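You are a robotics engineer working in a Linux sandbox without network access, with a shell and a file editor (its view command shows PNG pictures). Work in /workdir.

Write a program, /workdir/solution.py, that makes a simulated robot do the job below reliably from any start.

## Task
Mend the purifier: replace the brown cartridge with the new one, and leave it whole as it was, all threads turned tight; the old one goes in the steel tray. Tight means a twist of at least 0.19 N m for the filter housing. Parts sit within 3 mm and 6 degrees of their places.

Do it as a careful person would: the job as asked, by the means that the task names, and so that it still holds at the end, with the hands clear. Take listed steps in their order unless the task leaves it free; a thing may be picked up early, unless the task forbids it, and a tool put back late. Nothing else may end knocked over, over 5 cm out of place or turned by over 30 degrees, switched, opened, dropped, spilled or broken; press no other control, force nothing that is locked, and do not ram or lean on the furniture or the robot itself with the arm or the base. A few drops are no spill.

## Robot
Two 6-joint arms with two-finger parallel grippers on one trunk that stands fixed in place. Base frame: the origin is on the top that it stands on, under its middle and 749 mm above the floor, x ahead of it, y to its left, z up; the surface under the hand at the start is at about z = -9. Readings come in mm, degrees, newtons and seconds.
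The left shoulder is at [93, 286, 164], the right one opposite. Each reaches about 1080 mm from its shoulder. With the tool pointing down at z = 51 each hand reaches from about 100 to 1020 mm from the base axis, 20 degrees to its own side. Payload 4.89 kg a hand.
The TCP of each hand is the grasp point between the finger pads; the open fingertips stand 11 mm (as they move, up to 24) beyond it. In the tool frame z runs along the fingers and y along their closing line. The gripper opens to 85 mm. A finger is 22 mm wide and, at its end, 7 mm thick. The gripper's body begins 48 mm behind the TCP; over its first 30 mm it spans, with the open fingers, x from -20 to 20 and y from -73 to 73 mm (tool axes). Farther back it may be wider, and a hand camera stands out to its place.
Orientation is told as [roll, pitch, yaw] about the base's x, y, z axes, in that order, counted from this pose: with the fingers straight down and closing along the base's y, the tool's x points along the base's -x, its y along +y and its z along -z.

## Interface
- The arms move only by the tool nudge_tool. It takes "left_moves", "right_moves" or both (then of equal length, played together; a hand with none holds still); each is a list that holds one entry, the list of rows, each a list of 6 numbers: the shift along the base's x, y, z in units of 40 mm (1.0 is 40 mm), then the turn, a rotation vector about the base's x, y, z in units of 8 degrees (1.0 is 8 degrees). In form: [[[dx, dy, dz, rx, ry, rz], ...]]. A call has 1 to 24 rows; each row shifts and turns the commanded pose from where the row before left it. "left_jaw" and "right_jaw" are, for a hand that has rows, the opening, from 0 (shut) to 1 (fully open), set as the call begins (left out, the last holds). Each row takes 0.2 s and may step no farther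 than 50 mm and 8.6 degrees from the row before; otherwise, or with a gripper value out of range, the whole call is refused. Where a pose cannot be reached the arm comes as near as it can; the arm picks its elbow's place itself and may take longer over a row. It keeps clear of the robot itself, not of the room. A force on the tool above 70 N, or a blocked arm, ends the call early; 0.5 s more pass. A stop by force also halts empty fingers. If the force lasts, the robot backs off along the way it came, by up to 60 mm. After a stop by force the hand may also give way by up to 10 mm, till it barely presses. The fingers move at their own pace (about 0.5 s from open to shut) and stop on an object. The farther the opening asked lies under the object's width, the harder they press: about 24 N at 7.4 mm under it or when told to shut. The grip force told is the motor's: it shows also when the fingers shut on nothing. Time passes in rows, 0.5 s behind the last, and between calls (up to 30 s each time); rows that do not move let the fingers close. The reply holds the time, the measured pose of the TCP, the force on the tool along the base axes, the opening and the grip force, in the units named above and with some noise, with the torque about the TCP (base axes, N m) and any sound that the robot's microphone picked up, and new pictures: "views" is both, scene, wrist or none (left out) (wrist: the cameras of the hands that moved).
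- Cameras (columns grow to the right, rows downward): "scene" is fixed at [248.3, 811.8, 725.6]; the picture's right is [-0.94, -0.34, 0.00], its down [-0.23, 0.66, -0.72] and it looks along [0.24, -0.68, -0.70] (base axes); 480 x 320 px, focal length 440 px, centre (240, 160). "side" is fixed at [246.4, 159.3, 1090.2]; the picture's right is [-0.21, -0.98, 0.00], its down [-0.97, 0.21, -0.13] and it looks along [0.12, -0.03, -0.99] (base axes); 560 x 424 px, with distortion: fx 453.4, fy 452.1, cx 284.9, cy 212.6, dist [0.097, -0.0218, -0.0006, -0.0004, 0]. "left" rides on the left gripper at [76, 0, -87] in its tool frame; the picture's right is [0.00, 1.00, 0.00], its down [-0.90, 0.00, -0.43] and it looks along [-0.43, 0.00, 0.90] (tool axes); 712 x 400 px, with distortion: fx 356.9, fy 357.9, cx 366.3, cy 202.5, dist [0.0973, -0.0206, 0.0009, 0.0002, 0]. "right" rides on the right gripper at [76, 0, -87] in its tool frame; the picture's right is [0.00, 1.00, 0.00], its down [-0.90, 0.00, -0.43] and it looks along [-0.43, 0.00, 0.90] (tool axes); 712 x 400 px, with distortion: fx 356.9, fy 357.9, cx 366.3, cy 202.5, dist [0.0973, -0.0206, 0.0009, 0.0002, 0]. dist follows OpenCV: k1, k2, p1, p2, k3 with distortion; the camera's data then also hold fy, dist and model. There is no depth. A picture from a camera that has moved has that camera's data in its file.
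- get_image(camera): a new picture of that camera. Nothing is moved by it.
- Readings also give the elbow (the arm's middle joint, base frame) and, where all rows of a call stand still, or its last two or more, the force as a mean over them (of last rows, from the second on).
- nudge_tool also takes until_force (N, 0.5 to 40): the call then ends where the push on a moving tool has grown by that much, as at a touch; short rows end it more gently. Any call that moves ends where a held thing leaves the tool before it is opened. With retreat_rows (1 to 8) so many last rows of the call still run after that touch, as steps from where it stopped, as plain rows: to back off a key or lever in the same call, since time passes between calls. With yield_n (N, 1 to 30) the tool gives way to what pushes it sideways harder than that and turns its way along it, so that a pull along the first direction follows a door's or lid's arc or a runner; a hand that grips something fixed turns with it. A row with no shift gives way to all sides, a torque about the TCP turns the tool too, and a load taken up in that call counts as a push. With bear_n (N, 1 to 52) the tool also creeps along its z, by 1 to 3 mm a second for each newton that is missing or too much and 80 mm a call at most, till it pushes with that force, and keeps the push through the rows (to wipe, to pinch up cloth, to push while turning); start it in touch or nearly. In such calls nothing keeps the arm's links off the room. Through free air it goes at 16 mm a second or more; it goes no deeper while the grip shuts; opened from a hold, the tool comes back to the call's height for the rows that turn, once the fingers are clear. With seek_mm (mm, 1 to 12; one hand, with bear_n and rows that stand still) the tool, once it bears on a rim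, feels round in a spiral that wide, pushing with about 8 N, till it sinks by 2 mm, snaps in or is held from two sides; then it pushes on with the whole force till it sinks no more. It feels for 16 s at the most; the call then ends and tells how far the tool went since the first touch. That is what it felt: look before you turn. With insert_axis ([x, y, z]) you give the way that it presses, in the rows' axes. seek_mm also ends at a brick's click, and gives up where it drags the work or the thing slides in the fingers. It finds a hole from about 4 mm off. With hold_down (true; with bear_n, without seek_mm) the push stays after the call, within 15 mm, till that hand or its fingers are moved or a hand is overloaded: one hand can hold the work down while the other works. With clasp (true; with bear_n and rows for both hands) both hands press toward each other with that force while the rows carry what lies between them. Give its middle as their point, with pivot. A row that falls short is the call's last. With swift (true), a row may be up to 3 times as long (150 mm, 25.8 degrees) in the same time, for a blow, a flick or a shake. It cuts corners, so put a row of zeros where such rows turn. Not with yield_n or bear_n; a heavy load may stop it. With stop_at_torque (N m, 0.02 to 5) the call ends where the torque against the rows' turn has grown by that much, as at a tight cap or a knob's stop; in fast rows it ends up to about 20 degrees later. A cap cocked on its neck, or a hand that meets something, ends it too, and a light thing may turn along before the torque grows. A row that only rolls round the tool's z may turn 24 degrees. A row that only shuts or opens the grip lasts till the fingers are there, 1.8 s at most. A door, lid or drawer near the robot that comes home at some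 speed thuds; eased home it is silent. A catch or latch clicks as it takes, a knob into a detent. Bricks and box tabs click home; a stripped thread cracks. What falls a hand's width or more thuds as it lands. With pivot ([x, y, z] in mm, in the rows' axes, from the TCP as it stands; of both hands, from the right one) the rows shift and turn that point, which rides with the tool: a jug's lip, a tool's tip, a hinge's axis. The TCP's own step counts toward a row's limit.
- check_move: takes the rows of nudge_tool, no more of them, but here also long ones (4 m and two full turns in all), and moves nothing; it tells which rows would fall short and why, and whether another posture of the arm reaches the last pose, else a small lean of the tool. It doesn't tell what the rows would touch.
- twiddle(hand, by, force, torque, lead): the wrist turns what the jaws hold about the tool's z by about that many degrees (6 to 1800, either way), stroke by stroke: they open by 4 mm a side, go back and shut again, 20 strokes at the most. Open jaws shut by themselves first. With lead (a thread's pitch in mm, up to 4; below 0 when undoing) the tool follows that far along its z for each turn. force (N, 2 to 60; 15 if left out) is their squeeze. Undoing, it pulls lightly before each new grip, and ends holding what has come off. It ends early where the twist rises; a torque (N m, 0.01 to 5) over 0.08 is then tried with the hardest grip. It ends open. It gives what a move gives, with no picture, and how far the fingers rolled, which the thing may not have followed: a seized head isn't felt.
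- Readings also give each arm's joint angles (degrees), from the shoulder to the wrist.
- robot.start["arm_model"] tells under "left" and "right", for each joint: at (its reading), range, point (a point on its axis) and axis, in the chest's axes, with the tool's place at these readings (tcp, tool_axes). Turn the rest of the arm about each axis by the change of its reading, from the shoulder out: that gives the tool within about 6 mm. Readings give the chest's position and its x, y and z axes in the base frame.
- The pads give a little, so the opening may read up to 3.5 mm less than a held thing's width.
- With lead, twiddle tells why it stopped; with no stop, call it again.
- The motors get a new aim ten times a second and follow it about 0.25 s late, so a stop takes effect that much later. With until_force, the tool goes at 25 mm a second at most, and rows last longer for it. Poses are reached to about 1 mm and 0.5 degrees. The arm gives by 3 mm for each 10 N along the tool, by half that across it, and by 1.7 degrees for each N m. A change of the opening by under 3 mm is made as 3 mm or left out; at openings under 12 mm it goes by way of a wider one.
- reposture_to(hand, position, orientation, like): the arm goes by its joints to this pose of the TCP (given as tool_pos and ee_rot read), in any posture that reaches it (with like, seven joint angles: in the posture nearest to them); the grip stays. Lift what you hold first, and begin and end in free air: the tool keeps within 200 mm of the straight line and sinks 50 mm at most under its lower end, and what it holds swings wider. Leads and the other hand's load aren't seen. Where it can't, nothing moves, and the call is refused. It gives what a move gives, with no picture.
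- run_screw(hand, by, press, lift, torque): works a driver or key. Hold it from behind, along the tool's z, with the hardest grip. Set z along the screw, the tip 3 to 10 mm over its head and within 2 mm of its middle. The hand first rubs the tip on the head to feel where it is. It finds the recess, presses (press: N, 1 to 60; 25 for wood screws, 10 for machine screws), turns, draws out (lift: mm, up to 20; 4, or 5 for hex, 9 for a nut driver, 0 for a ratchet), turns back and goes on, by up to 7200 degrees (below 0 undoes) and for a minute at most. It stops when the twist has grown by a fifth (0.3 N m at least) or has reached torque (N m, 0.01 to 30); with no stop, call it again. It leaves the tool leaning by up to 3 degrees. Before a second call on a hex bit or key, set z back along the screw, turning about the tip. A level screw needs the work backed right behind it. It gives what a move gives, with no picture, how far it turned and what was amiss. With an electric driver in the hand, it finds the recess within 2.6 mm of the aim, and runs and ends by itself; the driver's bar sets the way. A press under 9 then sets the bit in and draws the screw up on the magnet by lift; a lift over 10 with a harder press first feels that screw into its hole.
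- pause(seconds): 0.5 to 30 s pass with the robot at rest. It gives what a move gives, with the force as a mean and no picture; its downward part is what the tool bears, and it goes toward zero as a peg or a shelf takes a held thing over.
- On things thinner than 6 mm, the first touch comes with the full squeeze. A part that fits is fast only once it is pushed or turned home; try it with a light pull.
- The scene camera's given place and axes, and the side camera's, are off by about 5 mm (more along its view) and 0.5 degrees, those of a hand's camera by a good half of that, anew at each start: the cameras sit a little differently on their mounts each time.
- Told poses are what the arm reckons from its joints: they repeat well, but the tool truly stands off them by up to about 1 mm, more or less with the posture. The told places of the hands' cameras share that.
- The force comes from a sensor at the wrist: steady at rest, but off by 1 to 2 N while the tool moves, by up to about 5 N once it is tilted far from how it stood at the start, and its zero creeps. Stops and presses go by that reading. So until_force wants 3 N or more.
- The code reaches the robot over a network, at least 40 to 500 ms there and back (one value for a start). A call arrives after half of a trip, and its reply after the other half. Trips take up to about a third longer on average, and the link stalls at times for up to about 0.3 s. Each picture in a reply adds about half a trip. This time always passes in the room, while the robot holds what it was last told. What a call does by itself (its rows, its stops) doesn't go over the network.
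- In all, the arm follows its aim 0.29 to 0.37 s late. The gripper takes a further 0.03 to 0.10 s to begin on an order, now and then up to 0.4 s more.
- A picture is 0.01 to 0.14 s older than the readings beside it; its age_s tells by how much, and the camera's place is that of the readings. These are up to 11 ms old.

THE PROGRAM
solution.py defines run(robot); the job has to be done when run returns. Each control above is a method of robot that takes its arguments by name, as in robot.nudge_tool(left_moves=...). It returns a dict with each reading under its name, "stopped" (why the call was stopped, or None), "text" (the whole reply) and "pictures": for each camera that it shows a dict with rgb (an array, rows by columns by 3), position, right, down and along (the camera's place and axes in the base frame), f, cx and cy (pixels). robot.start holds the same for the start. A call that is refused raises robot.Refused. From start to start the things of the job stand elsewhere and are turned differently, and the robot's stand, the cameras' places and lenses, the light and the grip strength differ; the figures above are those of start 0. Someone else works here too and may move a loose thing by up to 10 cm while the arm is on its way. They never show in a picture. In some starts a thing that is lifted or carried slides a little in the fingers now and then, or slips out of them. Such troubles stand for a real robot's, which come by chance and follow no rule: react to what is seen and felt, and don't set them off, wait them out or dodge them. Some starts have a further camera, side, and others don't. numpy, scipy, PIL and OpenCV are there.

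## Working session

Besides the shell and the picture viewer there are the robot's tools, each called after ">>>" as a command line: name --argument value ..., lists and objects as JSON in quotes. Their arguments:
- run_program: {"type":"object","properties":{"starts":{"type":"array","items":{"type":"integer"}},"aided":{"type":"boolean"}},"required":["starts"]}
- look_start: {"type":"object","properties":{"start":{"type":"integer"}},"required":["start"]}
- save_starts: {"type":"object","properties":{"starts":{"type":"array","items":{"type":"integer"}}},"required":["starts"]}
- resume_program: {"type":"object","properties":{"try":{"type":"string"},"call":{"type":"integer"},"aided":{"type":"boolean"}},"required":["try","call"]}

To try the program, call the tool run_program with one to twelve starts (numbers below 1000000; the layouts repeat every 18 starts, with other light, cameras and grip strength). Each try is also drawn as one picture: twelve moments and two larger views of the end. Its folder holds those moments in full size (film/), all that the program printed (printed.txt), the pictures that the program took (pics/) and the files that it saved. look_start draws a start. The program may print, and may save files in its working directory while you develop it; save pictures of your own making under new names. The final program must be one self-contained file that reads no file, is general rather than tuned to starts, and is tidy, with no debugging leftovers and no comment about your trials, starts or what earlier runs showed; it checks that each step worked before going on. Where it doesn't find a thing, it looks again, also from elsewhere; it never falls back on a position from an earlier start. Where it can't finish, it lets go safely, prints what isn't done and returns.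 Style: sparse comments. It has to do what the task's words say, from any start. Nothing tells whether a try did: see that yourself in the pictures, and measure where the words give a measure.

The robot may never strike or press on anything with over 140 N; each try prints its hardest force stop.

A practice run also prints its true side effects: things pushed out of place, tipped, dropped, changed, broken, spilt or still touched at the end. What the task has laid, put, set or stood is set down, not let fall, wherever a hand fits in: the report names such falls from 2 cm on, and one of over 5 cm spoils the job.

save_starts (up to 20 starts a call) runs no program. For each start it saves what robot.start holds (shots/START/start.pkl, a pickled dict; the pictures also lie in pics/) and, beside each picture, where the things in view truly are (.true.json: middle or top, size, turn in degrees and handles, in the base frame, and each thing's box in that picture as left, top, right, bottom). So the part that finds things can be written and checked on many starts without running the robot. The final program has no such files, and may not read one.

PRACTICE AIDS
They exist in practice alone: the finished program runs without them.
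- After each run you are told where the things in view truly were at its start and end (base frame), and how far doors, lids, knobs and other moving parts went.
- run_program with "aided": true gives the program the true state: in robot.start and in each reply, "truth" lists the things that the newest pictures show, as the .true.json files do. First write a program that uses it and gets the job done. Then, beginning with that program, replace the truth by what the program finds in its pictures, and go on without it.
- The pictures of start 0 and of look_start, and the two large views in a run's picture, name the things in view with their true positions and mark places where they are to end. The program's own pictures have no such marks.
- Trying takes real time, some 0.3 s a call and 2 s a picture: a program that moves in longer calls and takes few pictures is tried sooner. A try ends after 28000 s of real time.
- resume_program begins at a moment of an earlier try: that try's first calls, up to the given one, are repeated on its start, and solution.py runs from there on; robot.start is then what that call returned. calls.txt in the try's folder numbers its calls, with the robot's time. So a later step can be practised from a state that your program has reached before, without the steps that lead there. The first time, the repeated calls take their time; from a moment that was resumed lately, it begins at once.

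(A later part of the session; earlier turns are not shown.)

View /tmp/a.png

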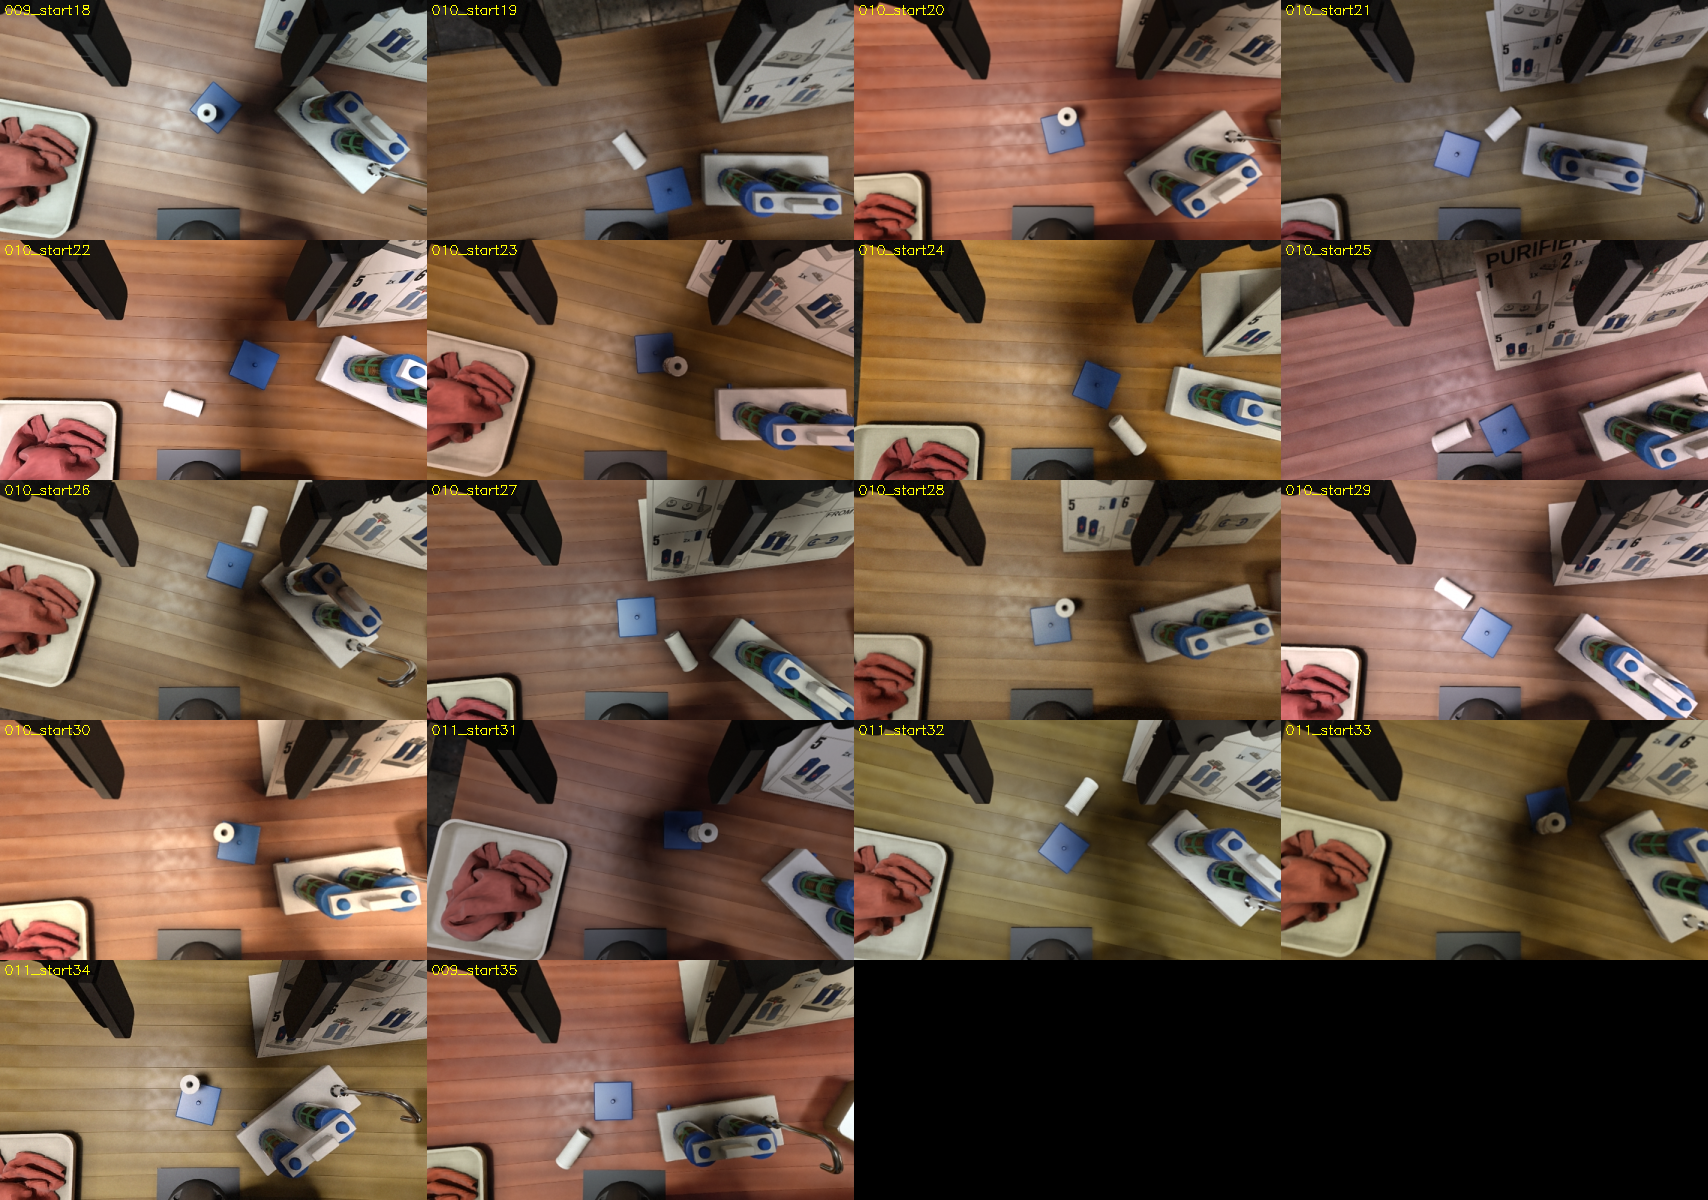

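```bash
cd /workdir && ls . src dev runs && cat src/10_geometry.py src/20_things.py
```

```text
.:
dev
pics
runs
shots
solution.py
src
start0

dev:
base.py
collect.py
mont.py

runs:
002_start0
003_start0
004_start0
005_start0
006_start0
007_start0
008_start0
009_start18
009_start35
010_start19
010_start20
010_start21
010_start22
010_start23
010_start24
010_start25
010_start26
010_start27
010_start28
010_start29
010_start30
011_start31
011_start32
011_start33
011_start34

src:
10_geometry.py
20_things.py
30_arm.py
50_rig.py
"""Replace the brown cartridge of the purifier. Units: mm, degrees, N, N m."""
from itertools import product

import cv2
import numpy as np
from scipy.spatial.transform import Rotation

UP = np.array([0.0, 0.0, 1.0])
DOWN = np.diag([-1.0, 1.0, -1.0])


class Trouble(Exception):
    """A step did not work out."""


# ---------------------------------------------------------------- geometry

def turn(vector):
    return Rotation.from_rotvec(vector, degrees=True).as_matrix()


def turn_of(matrix):
    return Rotation.from_matrix(matrix).as_rotvec(degrees=True)


def length(vector):
    return np.linalg.norm(vector, axis=-1)


def heading(vector):
    return np.degrees(np.arctan2(vector[1], vector[0]))


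def wrap(angle):
    return (angle + 180) % 360 - 180


class Pose:
    def __init__(self, p=(0, 0, 0), R=np.eye(3)):
        self.p, self.R = np.array(p, float), np.array(R, float)

    def __call__(self, points):
        return np.asarray(points, float) @ self.R.T + self.p

    def __mul__(self, other):
        return Pose(self(other.p), self.R @ other.R)

    def __add__(self, shift):
        return Pose(self.p + shift, self.R)

    def inverse(self):
        return Pose(-self.R.T @ self.p, self.R.T)

    def back(self, distance):
        return self + -distance * self.R[:, 2]

    def tilt(self):
        return np.degrees(np.arccos(np.clip(self.R[2, 2], -1, 1)))


def level(p, yaw=0.0):
    return Pose(p, turn(yaw * UP))


def tool(p, yaw=0.0, pitch=0.0):
    """A negative pitch points the fingers towards yaw, with the camera below them."""
    return Pose(p, turn(yaw * UP) @ turn([0, pitch, 0]) @ DOWN)


def line(a, b, step=45.0):
    spin = turn_of(b.R @ a.R.T)
    n = int(max(1, np.ceil(length(b.p - a.p) / step), np.ceil(length(spin) / 8)))
    return [Pose(a.p + (b.p - a.p) * t, turn(spin * t) @ a.R) for t in np.arange(1, n + 1) / n]


# ---------------------------------------------------------------- the things

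class Part:
    """An upright prism with rounded corners; a single half width makes it a cylinder."""

    def __init__(self, colour, half, low, high, corner=None, at=(0, 0), bevel=0.0):
        self.colour = colour
        self.half = np.r_[np.broadcast_to(half, 2), (high - low) / 2]
        self.corner = self.half[0] if corner is None else corner
        self.centre = np.r_[at, (high + low) / 2]
        angle = np.radians(np.arange(3.75, 360, 7.5))
        out = np.c_[np.cos(angle), np.sin(angle)]
        core = np.sign(out) * (self.half[:2] - self.corner) + at
        rings = {(self.corner, low), (self.corner, high - bevel), (self.corner - bevel, high)}
        self.points = np.vstack([np.c_[core + r * out, np.full(len(out), z)] for r, z in sorted(rings)])


SPAN = 95.0
SOCKET_Z, HOUSING_Z, CAGE_Z, STOPPER_Z, BAR_Z = 43.4, 31.7, 48.3, 129.4, 148.0
CARTRIDGE_HEIGHT, CAGE_HEIGHT, CAP_HEIGHT = 83.0, 81.0, 116.0


def housing_parts(at=(0, 0), z=0.0):
    return [Part("blue", 28, z, z + 11, at=at), Part(None, 27, z + 11, z + 94, at=at),
            Part("blue", 28, z + 94, z + CAP_HEIGHT, at=at),
            Part("blue", 10, z + CAP_HEIGHT + 8, z + 133, at=at, bevel=3)]


SHAPES = {
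    "purifier": [Part("white", (130, 55), 0, 30, corner=4, at=(75, 0)), Part(None, 24, 30, SOCKET_Z),
                 Part(None, (12, 42), 30, 186, corner=12, at=(178, -28)),
                 *housing_parts((SPAN, 0), HOUSING_Z)],
    "housing": housing_parts(),
    "bar": [Part("white", (64, 15), 0, 10, corner=0.5), Part("white", (22, 7), 10, 32, corner=3)],
    "cage": [Part("green", 23, 0, 5), Part(None, 22.5, 5, 68), Part("green", 23, 68, CAGE_HEIGHT)],
    "stopper": [Part("orange", 15, 0, 3), Part("orange", 7.5, 3, 13)],
    "old": [Part(None, 19, 0, CARTRIDGE_HEIGHT)],
    "new": [Part("white", 19, 0, CARTRIDGE_HEIGHT)],
    "stand": [Part("blue", 45, 0, 12, corner=3), Part("blue", 6, 12, 26)],
    "tray": [Part("steel", (75, 65), 0, 40, corner=14)],
    "leaflet": [Part("white", (210, 2), 0, 297, corner=0.5)],
}


class Thing:
    def __init__(self, name, pose):
        self.name, self.pose, self.parts = name, pose, SHAPES[name]

    def beads(self):
        """Spheres that fill the thing, in its own frame."""
        spheres = []
        for part in self.parts:
            radius = np.sort(part.half)[1]
            along = np.eye(3)[np.argmax(part.half)] * max(part.half.max() - 0.6 * radius, 0)
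            spheres.append(beads(part.centre - along, part.centre + along, radius))
        return np.vstack(spheres)


class Obstacles:
    def __init__(self, things):
        pairs = [(thing.pose, part) for thing in things for part in thing.parts]
        self.centre = np.array([pose(part.centre) for pose, part in pairs]).reshape(-1, 1, 3)
        self.axes = np.array([pose.R for pose, _ in pairs]).reshape(-1, 3, 3)
        self.half = np.array([part.half for _, part in pairs]).reshape(-1, 1, 3)
        self.corner = np.array([part.corner for _, part in pairs]).reshape(-1, 1)

    def gaps(self, spheres):
        d = np.abs((spheres[:, :3] - self.centre) @ self.axes) - self.half
        flat = length(np.maximum(d[..., :2] + self.corner[..., None], 0)) - self.corner
        distance = np.hypot(np.maximum(flat, 0), np.maximum(d[..., 2], 0))
        return distance.min(axis=0, initial=1e3) - spheres[:, 3]
```

```bash
cd /workdir && cat src/30_arm.py src/50_rig.py
```

```text
# ---------------------------------------------------------------- the arms

def finger_reach(opening):
    """How far the fingertips stand beyond the TCP."""
    return np.sqrt(57.15 ** 2 - (opening / 2 - 5.4) ** 2) - 32.8


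def beads(a, b, radius):
    t = np.linspace(0, 1, int(length(np.subtract(b, a)) / radius * 1.5) + 2)[:, None]
    return np.c_[np.multiply(a, 1 - t) + np.multiply(b, t), np.full(len(t), radius)]


def hand_beads(opening):
    tip, y = finger_reach(opening), opening / 2
    side = np.array([[6, y + 3, tip - 5, 5.5], [-6, y + 3, tip - 5, 5.5], [0, y + 5, tip - 20, 12],
                     [0, y + 12, tip - 40, 17], [0, y / 2 + 31, -56, 22], [0, 26, -82, 27],
                     [80, 8, -97, 28]])
    middle = np.array([[0, 0, -76, 30], [52, 0, -108, 20], [0, 0, -115, 42], [0, 0, -150, 45],
                       [0, 0, -195, 45]])
    return np.r_[side, side * [1, -1, 1, 1], middle]


def placed(pose, spheres):
    return np.c_[pose(spheres[:, :3]), spheres[:, 3]]


def bead_gap(a, b):
    return (length(a[:, None, :3] - b[:, :3]) - a[:, None, 3] - b[:, 3]).min()


class Arm:
    """Kinematics of one arm; the right one is the mirror image of the left."""
    UPPER, FORE, OFFSET, WRIST, TOOL = 425.0, 392.0, 134.0, 100.0, 242.0

    def __init__(self, name, start):
        model = start["arm_model"][name]
        self.mirror = np.array([1, 1 if name == "left" else -1, 1])
        self.root = (np.add(model["point"][0], start["chest position"])) * self.mirror
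        self.limits = np.delete(np.array(model["range"]), 2, axis=0) + [4, -4]

    def mirrored(self, pose):
        return Pose(pose.p * self.mirror, pose.R * np.outer(self.mirror, self.mirror))

    def chain(self, joints):
        q = np.radians(joints)
        a = np.array([np.cos(q[0]), -np.sin(q[0]), 0])
        n = np.array([-a[1], a[0], 0])
        slope = q[1] + q[2] - q[3]
        elbow = self.root + self.UPPER * (np.sin(q[1]) * a + np.cos(q[1]) * UP)
        wrist = elbow + self.FORE * (np.sin(q[1] + q[2]) * a + np.cos(q[1] + q[2]) * UP)
        u = np.cos(slope) * a - np.sin(slope) * UP
        w = -np.sin(slope) * a - np.cos(slope) * UP
        z = np.sin(q[4]) * w - np.cos(q[4]) * n
        v = np.sin(q[4]) * n + np.cos(q[4]) * w
        x, y = -np.cos(q[5]) * u - np.sin(q[5]) * v, np.cos(q[5]) * v - np.sin(q[5]) * u
        flange = wrist - self.OFFSET * n + self.WRIST * u
        return n, u, elbow, wrist, flange, Pose(flange + self.TOOL * z, np.c_[x, y, z])

    def pose(self, joints):
        return self.mirrored(self.chain(joints)[-1])

    def joints(self, pose):
        pose = self.mirrored(pose)
        x, y, z = pose.R.T
        flange = pose.p - self.TOOL * z - self.root
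        if length(flange[:2]) < self.OFFSET + 25:
            return None
        swing = np.arctan2(flange[1], flange[0]) + np.arcsin(self.OFFSET / length(flange[:2]))
        a = np.array([np.cos(swing), np.sin(swing), 0])
        bend = np.arccos(np.clip(z[0] * a[1] - z[1] * a[0], -1, 1))
        slope = np.arctan2(-z @ a, -z[2])
        u = np.cos(slope) * a - np.sin(slope) * UP
        wrist = flange - self.WRIST * u
        cosine = ((wrist @ a) ** 2 + wrist[2] ** 2 - self.UPPER ** 2 - self.FORE ** 2) / (
            2 * self.UPPER * self.FORE)
        if abs(cosine) > 0.97 or np.sin(bend) < 0.35:
            return None
        elbow = np.arccos(cosine)
        lift = np.arctan2(wrist @ a, wrist[2]) - np.arctan2(
            self.FORE * np.sin(elbow), self.UPPER + self.FORE * cosine)
        q = np.degrees([-swing, lift, elbow, lift + elbow - slope, bend, np.arctan2(-y @ u, -x @ u)])
        return q if np.all((q > self.limits[:, 0]) & (q < self.limits[:, 1])) else None

    def links(self, joints):
        """Spheres round the foot and upper arm, and round the forearm and wrist."""
        n, u, elbow, wrist, flange, pose = self.chain(joints)
        root = self.root
        inner = np.r_[beads(root - 150 * UP, root - 90 * UP, 76), beads(root - 50 * UP, root + 15 * UP, 62),
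                      beads(root - 40 * n, root - 158 * n, 60),
                      beads(root - 138 * n, elbow - 138 * n, 52)]
        outer = np.r_[beads(elbow - 150 * n, elbow - 20 * n, 60),
                      beads(elbow - 7 * n, wrist - 7 * n, 42),
                      beads(wrist + 13 * n, wrist - 134 * n, 42),
                      beads(flange - 120 * u, flange - 20 * pose.R[:, 2], 42)]
        return inner * np.r_[self.mirror, 1], outer * np.r_[self.mirror, 1]


# ---------------------------------------------------------------- moving

POLE = np.r_[beads((0, 0, 0), (0, 0, 80), 60), beads((0, 0, 100), (-170, 0, 900), 40)]
OPEN = 85.0


class Hand:
    def __init__(self, rig, name):
        self.rig, self.name, self.arm = rig, name, Arm(name, rig.reply)
        self.aim = self.pose
        self.load = {}

    def read(self, key):
        return np.array(self.rig.reply[f"{self.name}_{key}"], float)

    @property
    def pose(self):
        angles = Rotation.from_euler("xyz", self.read("ee_rot"), degrees=True)
        return Pose(self.read("tool_pos"), angles.as_matrix() @ DOWN)

    @property
    def joints(self):
        return np.delete(self.read("joint angles"), 2)

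    @property
    def opening(self):
        return float(self.read("opening"))

    @property
    def other(self):
        return self.rig.right if self is self.rig.left else self.rig.left

    def body(self):
        return np.vstack([*self.arm.links(self.joints), placed(self.pose, hand_beads(self.opening))])

    def follow(self, poses, jaw=None, **options):
        """Moves through the poses; false if the move was stopped."""
        poses = list(poses)
        if jaw is not None:
            options[self.name + "_jaw"] = float(np.clip(jaw / OPEN, 0, 1))
        while poses:
            stretch, poses = [self.aim] + poses[:24], poses[24:]
            rows = [np.r_[(b.p - a.p) / 40, turn_of(b.R @ a.R.T) / 8].tolist()
                    for a, b in zip(stretch, stretch[1:])]
            self.rig.reply = self.rig.robot.nudge_tool(**{self.name + "_moves": [rows]}, **options)
            stopped = self.rig.reply["stopped"]
            self.aim = self.pose if stopped else stretch[-1]
            for name, offset in self.load.items():
                self.rig.things[name].pose = self.pose * offset
            if stopped:
                return False
        return True

    def move(self, goal, step=45.0, **options):
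        return self.follow(line(self.aim, goal, step), **options)

    def jaw(self, opening):
        return self.follow([self.aim], jaw=opening)

    def room(self, opening=None, ignore=(), load=None):
        """A function that tells how much free room the arm would have at a pose."""
        rig, load = self.rig, self.load if load is None else load
        obstacles = Obstacles([t for n, t in rig.things.items() if n not in ignore and n not in load])
        gripper = hand_beads(self.opening if opening is None else opening)
        carried = np.vstack([gripper] + [placed(at, rig.things[n].beads()) for n, at in load.items()])
        fixed = np.r_[POLE, self.other.body()]

        def gap(pose):
            joints = self.arm.joints(pose)
            if joints is None:
                return -1e3
            inner, outer = self.arm.links(joints)
            hand = placed(pose, carried)
            moving = np.r_[hand[:len(gripper)], outer]
            if (moving[:, 2] - moving[:, 3]).min() < rig.table + 1:
                return -1e2
            return min(obstacles.gaps(np.r_[inner, outer, hand]).min(), bead_gap(hand, inner) - 5,
                       bead_gap(np.r_[inner, outer, hand], fixed))
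        return gap

    def route(self, goal, opening=None, ignore=(), origin=None):
        """Up, across and down to the goal, no higher than it takes to stay clear."""
        origin = origin or self.aim
        gap = self.room(max(opening or 0, self.opening), ignore)
        at_origin, at_goal = gap(origin), gap(goal)
        if at_goal < 1:
            return None
        for rise in (0, 40, 80, 120, 170, 230, 300):
            height = max(origin.p[2], goal.p[2]) + rise
            a, b = origin + (height - origin.p[2]) * UP, goal + (height - goal.p[2]) * UP
            qa, qb = self.arm.joints(a), self.arm.joints(b)
            if qa is None or qb is None:
                continue
            n = int(max(np.abs(qb - qa).max() / 5, length(b.p - a.p) / 20)) + 1
            across = [self.arm.pose(qa + (qb - qa) * i / n) for i in range(1, n)] + [b]
            legs = [(across, min(20, max(at_origin, 3) - 1, at_goal - 1) if rise else 20),
                    (line(origin, a, 20), min(8, at_origin - 2)), (line(b, goal, 20), min(8, at_goal - 1))]
            legs[0] = (across, min(20, gap(a + 80 * UP) - 1, gap(b + 80 * UP) - 1))
            if legs[0][1] > 0 and all(gap(pose) >= need for leg, need in legs for pose in leg):
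                return thinned([origin] + line(origin, a, 20) + across + line(b, goal, 20))
        return None

    def go(self, goal, jaw=None, ignore=()):
        path = self.route(goal, jaw, ignore)
        if path is None:
            raise Trouble(f"the {self.name} hand has no free way to {goal.p.round()}")
        if not self.follow(path, jaw) or length(self.pose.p - goal.p) > 4:
            self.aim = self.pose
            raise Trouble(f"the {self.name} hand was stopped: {self.rig.reply['stopped']}")


def thinned(path):
    """Drops the first pose and all that a row can step over."""
    kept = [path[0]]
    for pose, following in zip(path[1:], path[2:]):
        if length(following.p - kept[-1].p) > 45 or length(turn_of(following.R @ kept[-1].R.T)) > 8.3:
            kept += line(kept[-1], pose)
    return kept[1:] + line(kept[-1], path[-1])


class Rig:
    def __init__(self, robot):
        self.robot, self.reply = robot, robot.start
        self.things, self.table = {}, -5.0
        self.left, self.right = Hand(self, "left"), Hand(self, "right")
```

```bash
cd /workdir && cat dev/collect.py dev/base.py dev/mont.py
```

```text
import pickle, sys, glob, json
def run(robot):
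    sys.stdout=open('log.txt','w',buffering=1)
    rig=Rig(robot); L,R=rig.left,rig.right
    T={}; data=[]
    def note(r):
        for t in r.get('truth',[]): T[t['name']]=t
    note(robot.start)
    def shot(h,tag):
        r=robot.get_image(camera=h.name); note(r)
        data.append(dict(tag=tag,hand=h.name,pic=r['pictures'][h.name],reply={k:v for k,v in rig.reply.items() if k!='pictures'}))
        print(tag,(h.pose.p-h.aim.p).round(1),turn_of(h.pose.R@h.aim.R.T).round(1),h.joints)
    for h in (L,R): h.move(h.aim+(400-h.aim.p[2])*UP)
    R.go(tool((380,-300,400),0,20)); shot(R,'survey')
    L.go(tool((380,130,400),0,20)); shot(L,'survey')
    L.go(tool((400,400,400),0,25)); shot(L,'survey')
    L.go(tool((560,400,400),0,20)); shot(L,'survey')
    b=T['brown cartridge']; pb=T['purifier base']; z=pb['foot_top_z'][0]; rig.table=z
    P=level(b['centre'][:2]+[z],pb['yaw'])
    th=rig.things
    th['purifier']=Thing('purifier',P); th['housing']=Thing('housing',P+HOUSING_Z*UP); th['bar']=Thing('bar',P*Pose((47.5,0,BAR_Z)))
    l=T['purifier leaflet']; th['leaflet']=Thing('leaflet',level(l['centre'][:2]+[z],l['yaw'])*Pose((0,-95,0),turn([-27.5,0,0])))
    c=P((47.5,0,0))
    L.go(tool(c+[0,0,250],pb['yaw']+90,15)); shot(L,'cal')
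    for q in (-120,0,120):
        g=tool(c+[0,0,235]); g=tool(g.p,q-L.arm.joints(g)[5])
        try: L.go(g); shot(L,'cal')
        except Trouble as e: print(e)
    n=T['new cartridge']['centre']
    for yaw in (0,90):
        try: L.go(tool((n[0],n[1],z+200),yaw)); shot(L,'new')
        except Trouble as e: print(e)
    n=T['scrap']['top']
    for yaw in (0,-90,-160):
        try: R.go(tool((n[0],n[1],z+230),yaw)); shot(R,'tray'); break
        except Trouble as e: print(e)
    pickle.dump(dict(views=data,truth=T,start={k:v for k,v in robot.start.items() if k!='pictures'}),open('data.pkl','wb'))
import numpy as np, cv2, os, sys
from scipy.spatial.transform import Rotation as Rot

DOWN = np.diag([-1.0, 1.0, -1.0])
def rpy(r, p, y): return Rot.from_euler('xyz', [r, p, y], degrees=True).as_matrix() @ DOWN
def rz(a): return Rot.from_euler('z', a, degrees=True).as_matrix()
CAMP = np.array([76.0, 0, -87]); CAMA = np.array([-0.4293, 0, 0.9031])

class X:
    def __init__(s, robot):
        s.r = robot; s.last = robot.start
    def pos(s, h): return np.array(s.last[h + '_tool_pos'], float)
    def R(s, h): return rpy(*s.last[h + '_ee_rot'])
    def call(s, name, **k):
        s.last = getattr(s.r, name)(**k)
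        if s.last['stopped']: print('STOP', s.last['stopped'][:110])
        return s.last
    def st(s, h, tag=''):
        l = s.last
        print(tag, 't', l['clock'], l[h+'_tool_pos'], l[h+'_ee_rot'], 'F', l[h+'_wrist_force'], 'T', l[h+'_wrist_torque'], 'op', l[h+'_opening'], l[h+'_gripper_force'])
    def go(s, h, p, R=None, jaw=None, step=45, **k):
        p = np.array(p, float)
        d = p - s.pos(h)
        w = np.zeros(3) if R is None else Rot.from_matrix(R @ s.R(h).T).as_rotvec(degrees=True)
        n = int(max(1, np.ceil(np.linalg.norm(d) / step), np.ceil(np.linalg.norm(w) / 8)))
        rows = [list(np.r_[d / n / 40, w / n / 8])] * n
        while rows:
            kk = dict(k) if len(rows) <= 24 else {a: b for a, b in k.items() if a != 'views'}
            kk[h + '_moves'] = [rows[:24]]; rows = rows[24:]
            if jaw is not None: kk[h + '_jaw'] = jaw / 85
            s.call('nudge_tool', **kk)
            if s.last['stopped']: break
        return s.last
    def jaw(s, h, w, **k):
        return s.call('nudge_tool', **{h + '_moves': [[[0] * 6]], h + '_jaw': w / 85}, **k)
    def lookat(s, h, target, dist, R, **k):
        cam = np.array(target) - dist * (R @ CAMA)
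        return s.go(h, cam - R @ CAMP, R, views='wrist', **k)
    def tr(s, *names):
        for t in s.last.get('truth', []):
            if not names or any(n in t['name'] for n in names):
                print('    ', t['name'], t.get('centre', t.get('top')), t.get('size'), 'yaw', t.get('yaw'), 'tilt', t.get('tilt'), t.get('foot_top_z'))
    def extra(s):
        std = ('clock', 'left_', 'right_', 'chest')
        print('   |', ' | '.join(l for l in s.last['text'].split('\n') if not l.startswith(std)))
import sys, cv2, numpy as np, argparse
a=argparse.ArgumentParser(); a.add_argument('files',nargs='+'); a.add_argument('-c',type=int,default=2); a.add_argument('-s',type=float,default=1); a.add_argument('-r',action='store_true'); a.add_argument('-o',default='/tmp/m.png'); a.add_argument('--crop',type=int,nargs=4)
a=a.parse_args()
ims=[]
for f in a.files:
    im=cv2.imread(f)
    if a.crop: im=im[a.crop[1]:a.crop[3],a.crop[0]:a.crop[2]]
    if a.r: im=im[::-1,::-1]
    im=cv2.resize(im,None,fx=a.s,fy=a.s,interpolation=cv2.INTER_CUBIC if a.s>1 else cv2.INTER_AREA)
    p=f.split('/')
    cv2.putText(im,(p[-3]+' ' if len(p)>2 else '')+p[-1],(4,14),0,0.45,(0,255,255),1)
    ims.append(im)
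H=max(i.shape[0] for i in ims);W=max(i.shape[1] for i in ims)
n=-(-len(ims)//a.c)
o=np.zeros((H*n,W*a.c,3),np.uint8)
for k,i in enumerate(ims): o[k//a.c*H:k//a.c*H+i.shape[0],k%a.c*W:k%a.c*W+i.shape[1]]=i
cv2.imwrite(a.o,o)
```

```bash
cd /workdir && ls runs/010_start20/pics && python3 dev/mont.py $(ls runs/010_start20/pics/*.png | grep -v 000_ | head -12) -c 3 -s 0.8 && python3 -c "
import pickle
d=pickle.load(open('runs/010_start20/data.pkl','rb'))
for k,v in d['truth'].items(): print(v)
print({k:v for k,v in d['views'][0]['pic'].items() if k!='rgb'})
print(d['views'][0]['reply'].keys())
"
```

```text
000_left.json
000_left.png
000_right.json
000_right.png
000_scene.json
000_scene.png
000_side.json
000_side.png
005_right.json
005_right.png
007_left.json
007_left.png
010_left.json
010_left.png
012_left.json
012_left.png
015_left.json
015_left.png
019_left.json
019_left.png
023_left.json
023_left.png
027_left.json
027_left.png
029_left.json
029_left.png
032_left.json
032_left.png
034_right.json
034_right.png
{'name': 'purifier base', 'centre': [271.0, 115.0, 83.0], 'size': [260.0, 110.0, 186.0], 'yaw': -55.0, 'tilt': 0, 'foot_top_z': [-10.0, 176.0]}
{'name': 'new cartridge', 'centre': [371.0, 389.0, 44.0], 'size': [38.0, 38.0, 83.0], 'yaw': 109.0, 'tilt': 0, 'foot_top_z': [2.0, 85.0]}
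{'name': 'carbon block', 'centre': [282.0, 98.0, 75.0], 'size': [38.0, 38.0, 83.0], 'yaw': -55.0, 'tilt': 0, 'foot_top_z': [34.0, 117.0]}
{'name': 'guard cage', 'centre': [282.0, 98.0, 79.0], 'size': [46.0, 46.0, 81.0], 'yaw': -55.0, 'tilt': 0, 'foot_top_z': [39.0, 120.0]}
{'name': 'locking bar', 'centre': [255.0, 137.0, 154.0], 'size': [128.0, 30.0, 32.0], 'yaw': -55.0, 'tilt': 0, 'foot_top_z': [138.0, 170.0]}
{'name': 'filter housing', 'centre': [282.0, 98.0, 89.0], 'size': [56.0, 56.0, 133.0], 'yaw': -55.0, 'tilt': 0, 'foot_top_z': [22.0, 155.0]}
{'name': 'brown cartridge', 'centre': [227.0, 176.0, 75.0], 'size': [38.0, 38.0, 83.0], 'yaw': -55.0, 'tilt': 0, 'foot_top_z': [34.0, 117.0]}
{'name': 'scrap', 'top': [347.0, -154.0, -6.0], 'size': [144.0, 124.0], 'yaw': -66.0}
{'name': 'purifier leaflet', 'centre': [571.0, 52.0, 123.0], 'size': [420.0, 193.0, 265.0], 'yaw': -95.0, 'tilt': 0, 'foot_top_z': [-10.0, 256.0]}
{'name': 'peg stand', 'centre': [336.0, 398.0, 3.0], 'size': [90.0, 90.0, 26.0], 'yaw': -76.0, 'tilt': 0, 'foot_top_z': [-10.0, 16.0]}
{'name': 'steel tray', 'centre': [347.0, -154.0, 10.0], 'size': [150.0, 130.0, 40.0], 'yaw': -66.0, 'tilt': 0, 'foot_top_z': [-10.0, 30.0]}
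{'position': array([ 337.4, -300. ,  507.2]), 'right': array([-0.0029,  1.    , -0.0011]), 'down': array([0.9955, 0.003 , 0.0954]), 'along': array([ 9.540e-02, -8.000e-04, -9.955e-01]), 'f': 356.9, 'cx': 366.3, 'cy': 202.5, 'fy': 357.9, 'dist': array([ 0.0973, -0.0206,  0.0009,  0.0002,  0.    ]), 'model': 'radial', 'age_s': 0.093}
dict_keys(['stopped', 'text', 'clock', 'left_tool_pos', 'left_ee_rot', 'left_wrist_force', 'left_wrist_torque', 'left_opening', 'left_gripper_force', 'left_joint angles', 'left_elbow', 'right_tool_pos', 'right_ee_rot', 'right_wrist_force', 'right_wrist_torque', 'right_opening', 'right_gripper_force', 'right_joint angles', 'right_elbow', "right joints allow a turn about the tool's z of", 'chest position', 'chest axes', 'truth'])
```

View /tmp/m.png

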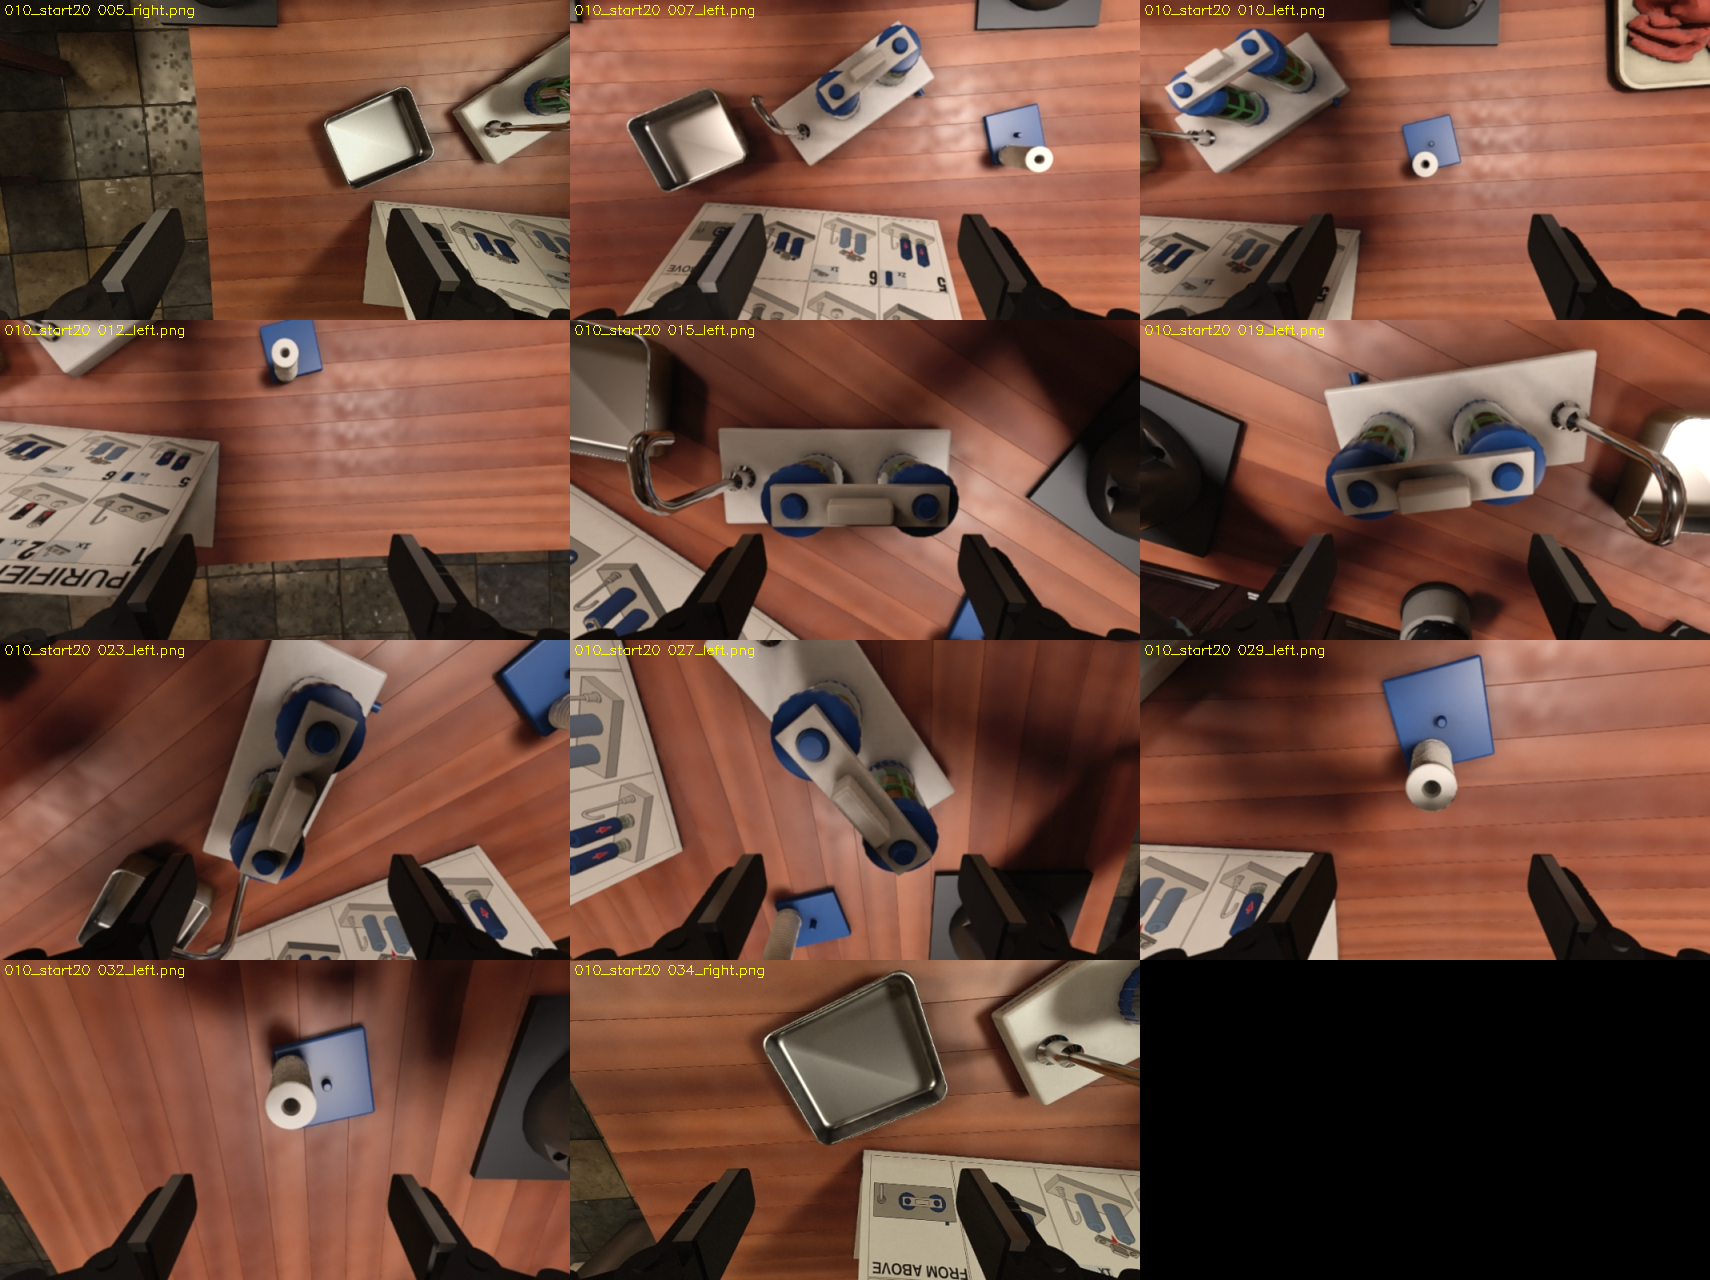

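```bash
cd /workdir && for r in 003 005 006 007 008; do echo $r $(ls runs/${r}_start0/pics/*.png | xargs -n1 basename | tr '\n' ' '); done; python3 dev/mont.py $(ls runs/006_start0/pics/*.png | grep -v 000_ | grep -v scene | grep -v side| head -12) -c 3 -s 0.8
```

```text
003 000_left.png 000_right.png 000_scene.png 000_side.png 003_left.png 006_left.png 012_left.png 012_scene.png 018_left.png 018_scene.png 021_left.png
005 046_scene.png 061_left.png 076_left.png 090_left.png 091_left.png 091_scene.png
006 093_left.png 093_scene.png 099_left.png 100_left.png 102_left.png 104_left.png 105_left.png 109_left.png 109_scene.png 113_left.png 114_left.png 117_left.png 118_left.png 119_left.png 123_left.png 123_scene.png 125_left.png 128_left.png 130_left.png 130_scene.png 132_left.png 133_left.png 135_left.png 138_left.png
007 105_left.png 107_left.png 108_left.png 116_left.png 116_scene.png
008 106_left.png 108_left.png 110_left.png 113_right.png 115_right.png 115_scene.png 116_side.png 117_right.png 131_left.png 148_left.png
```

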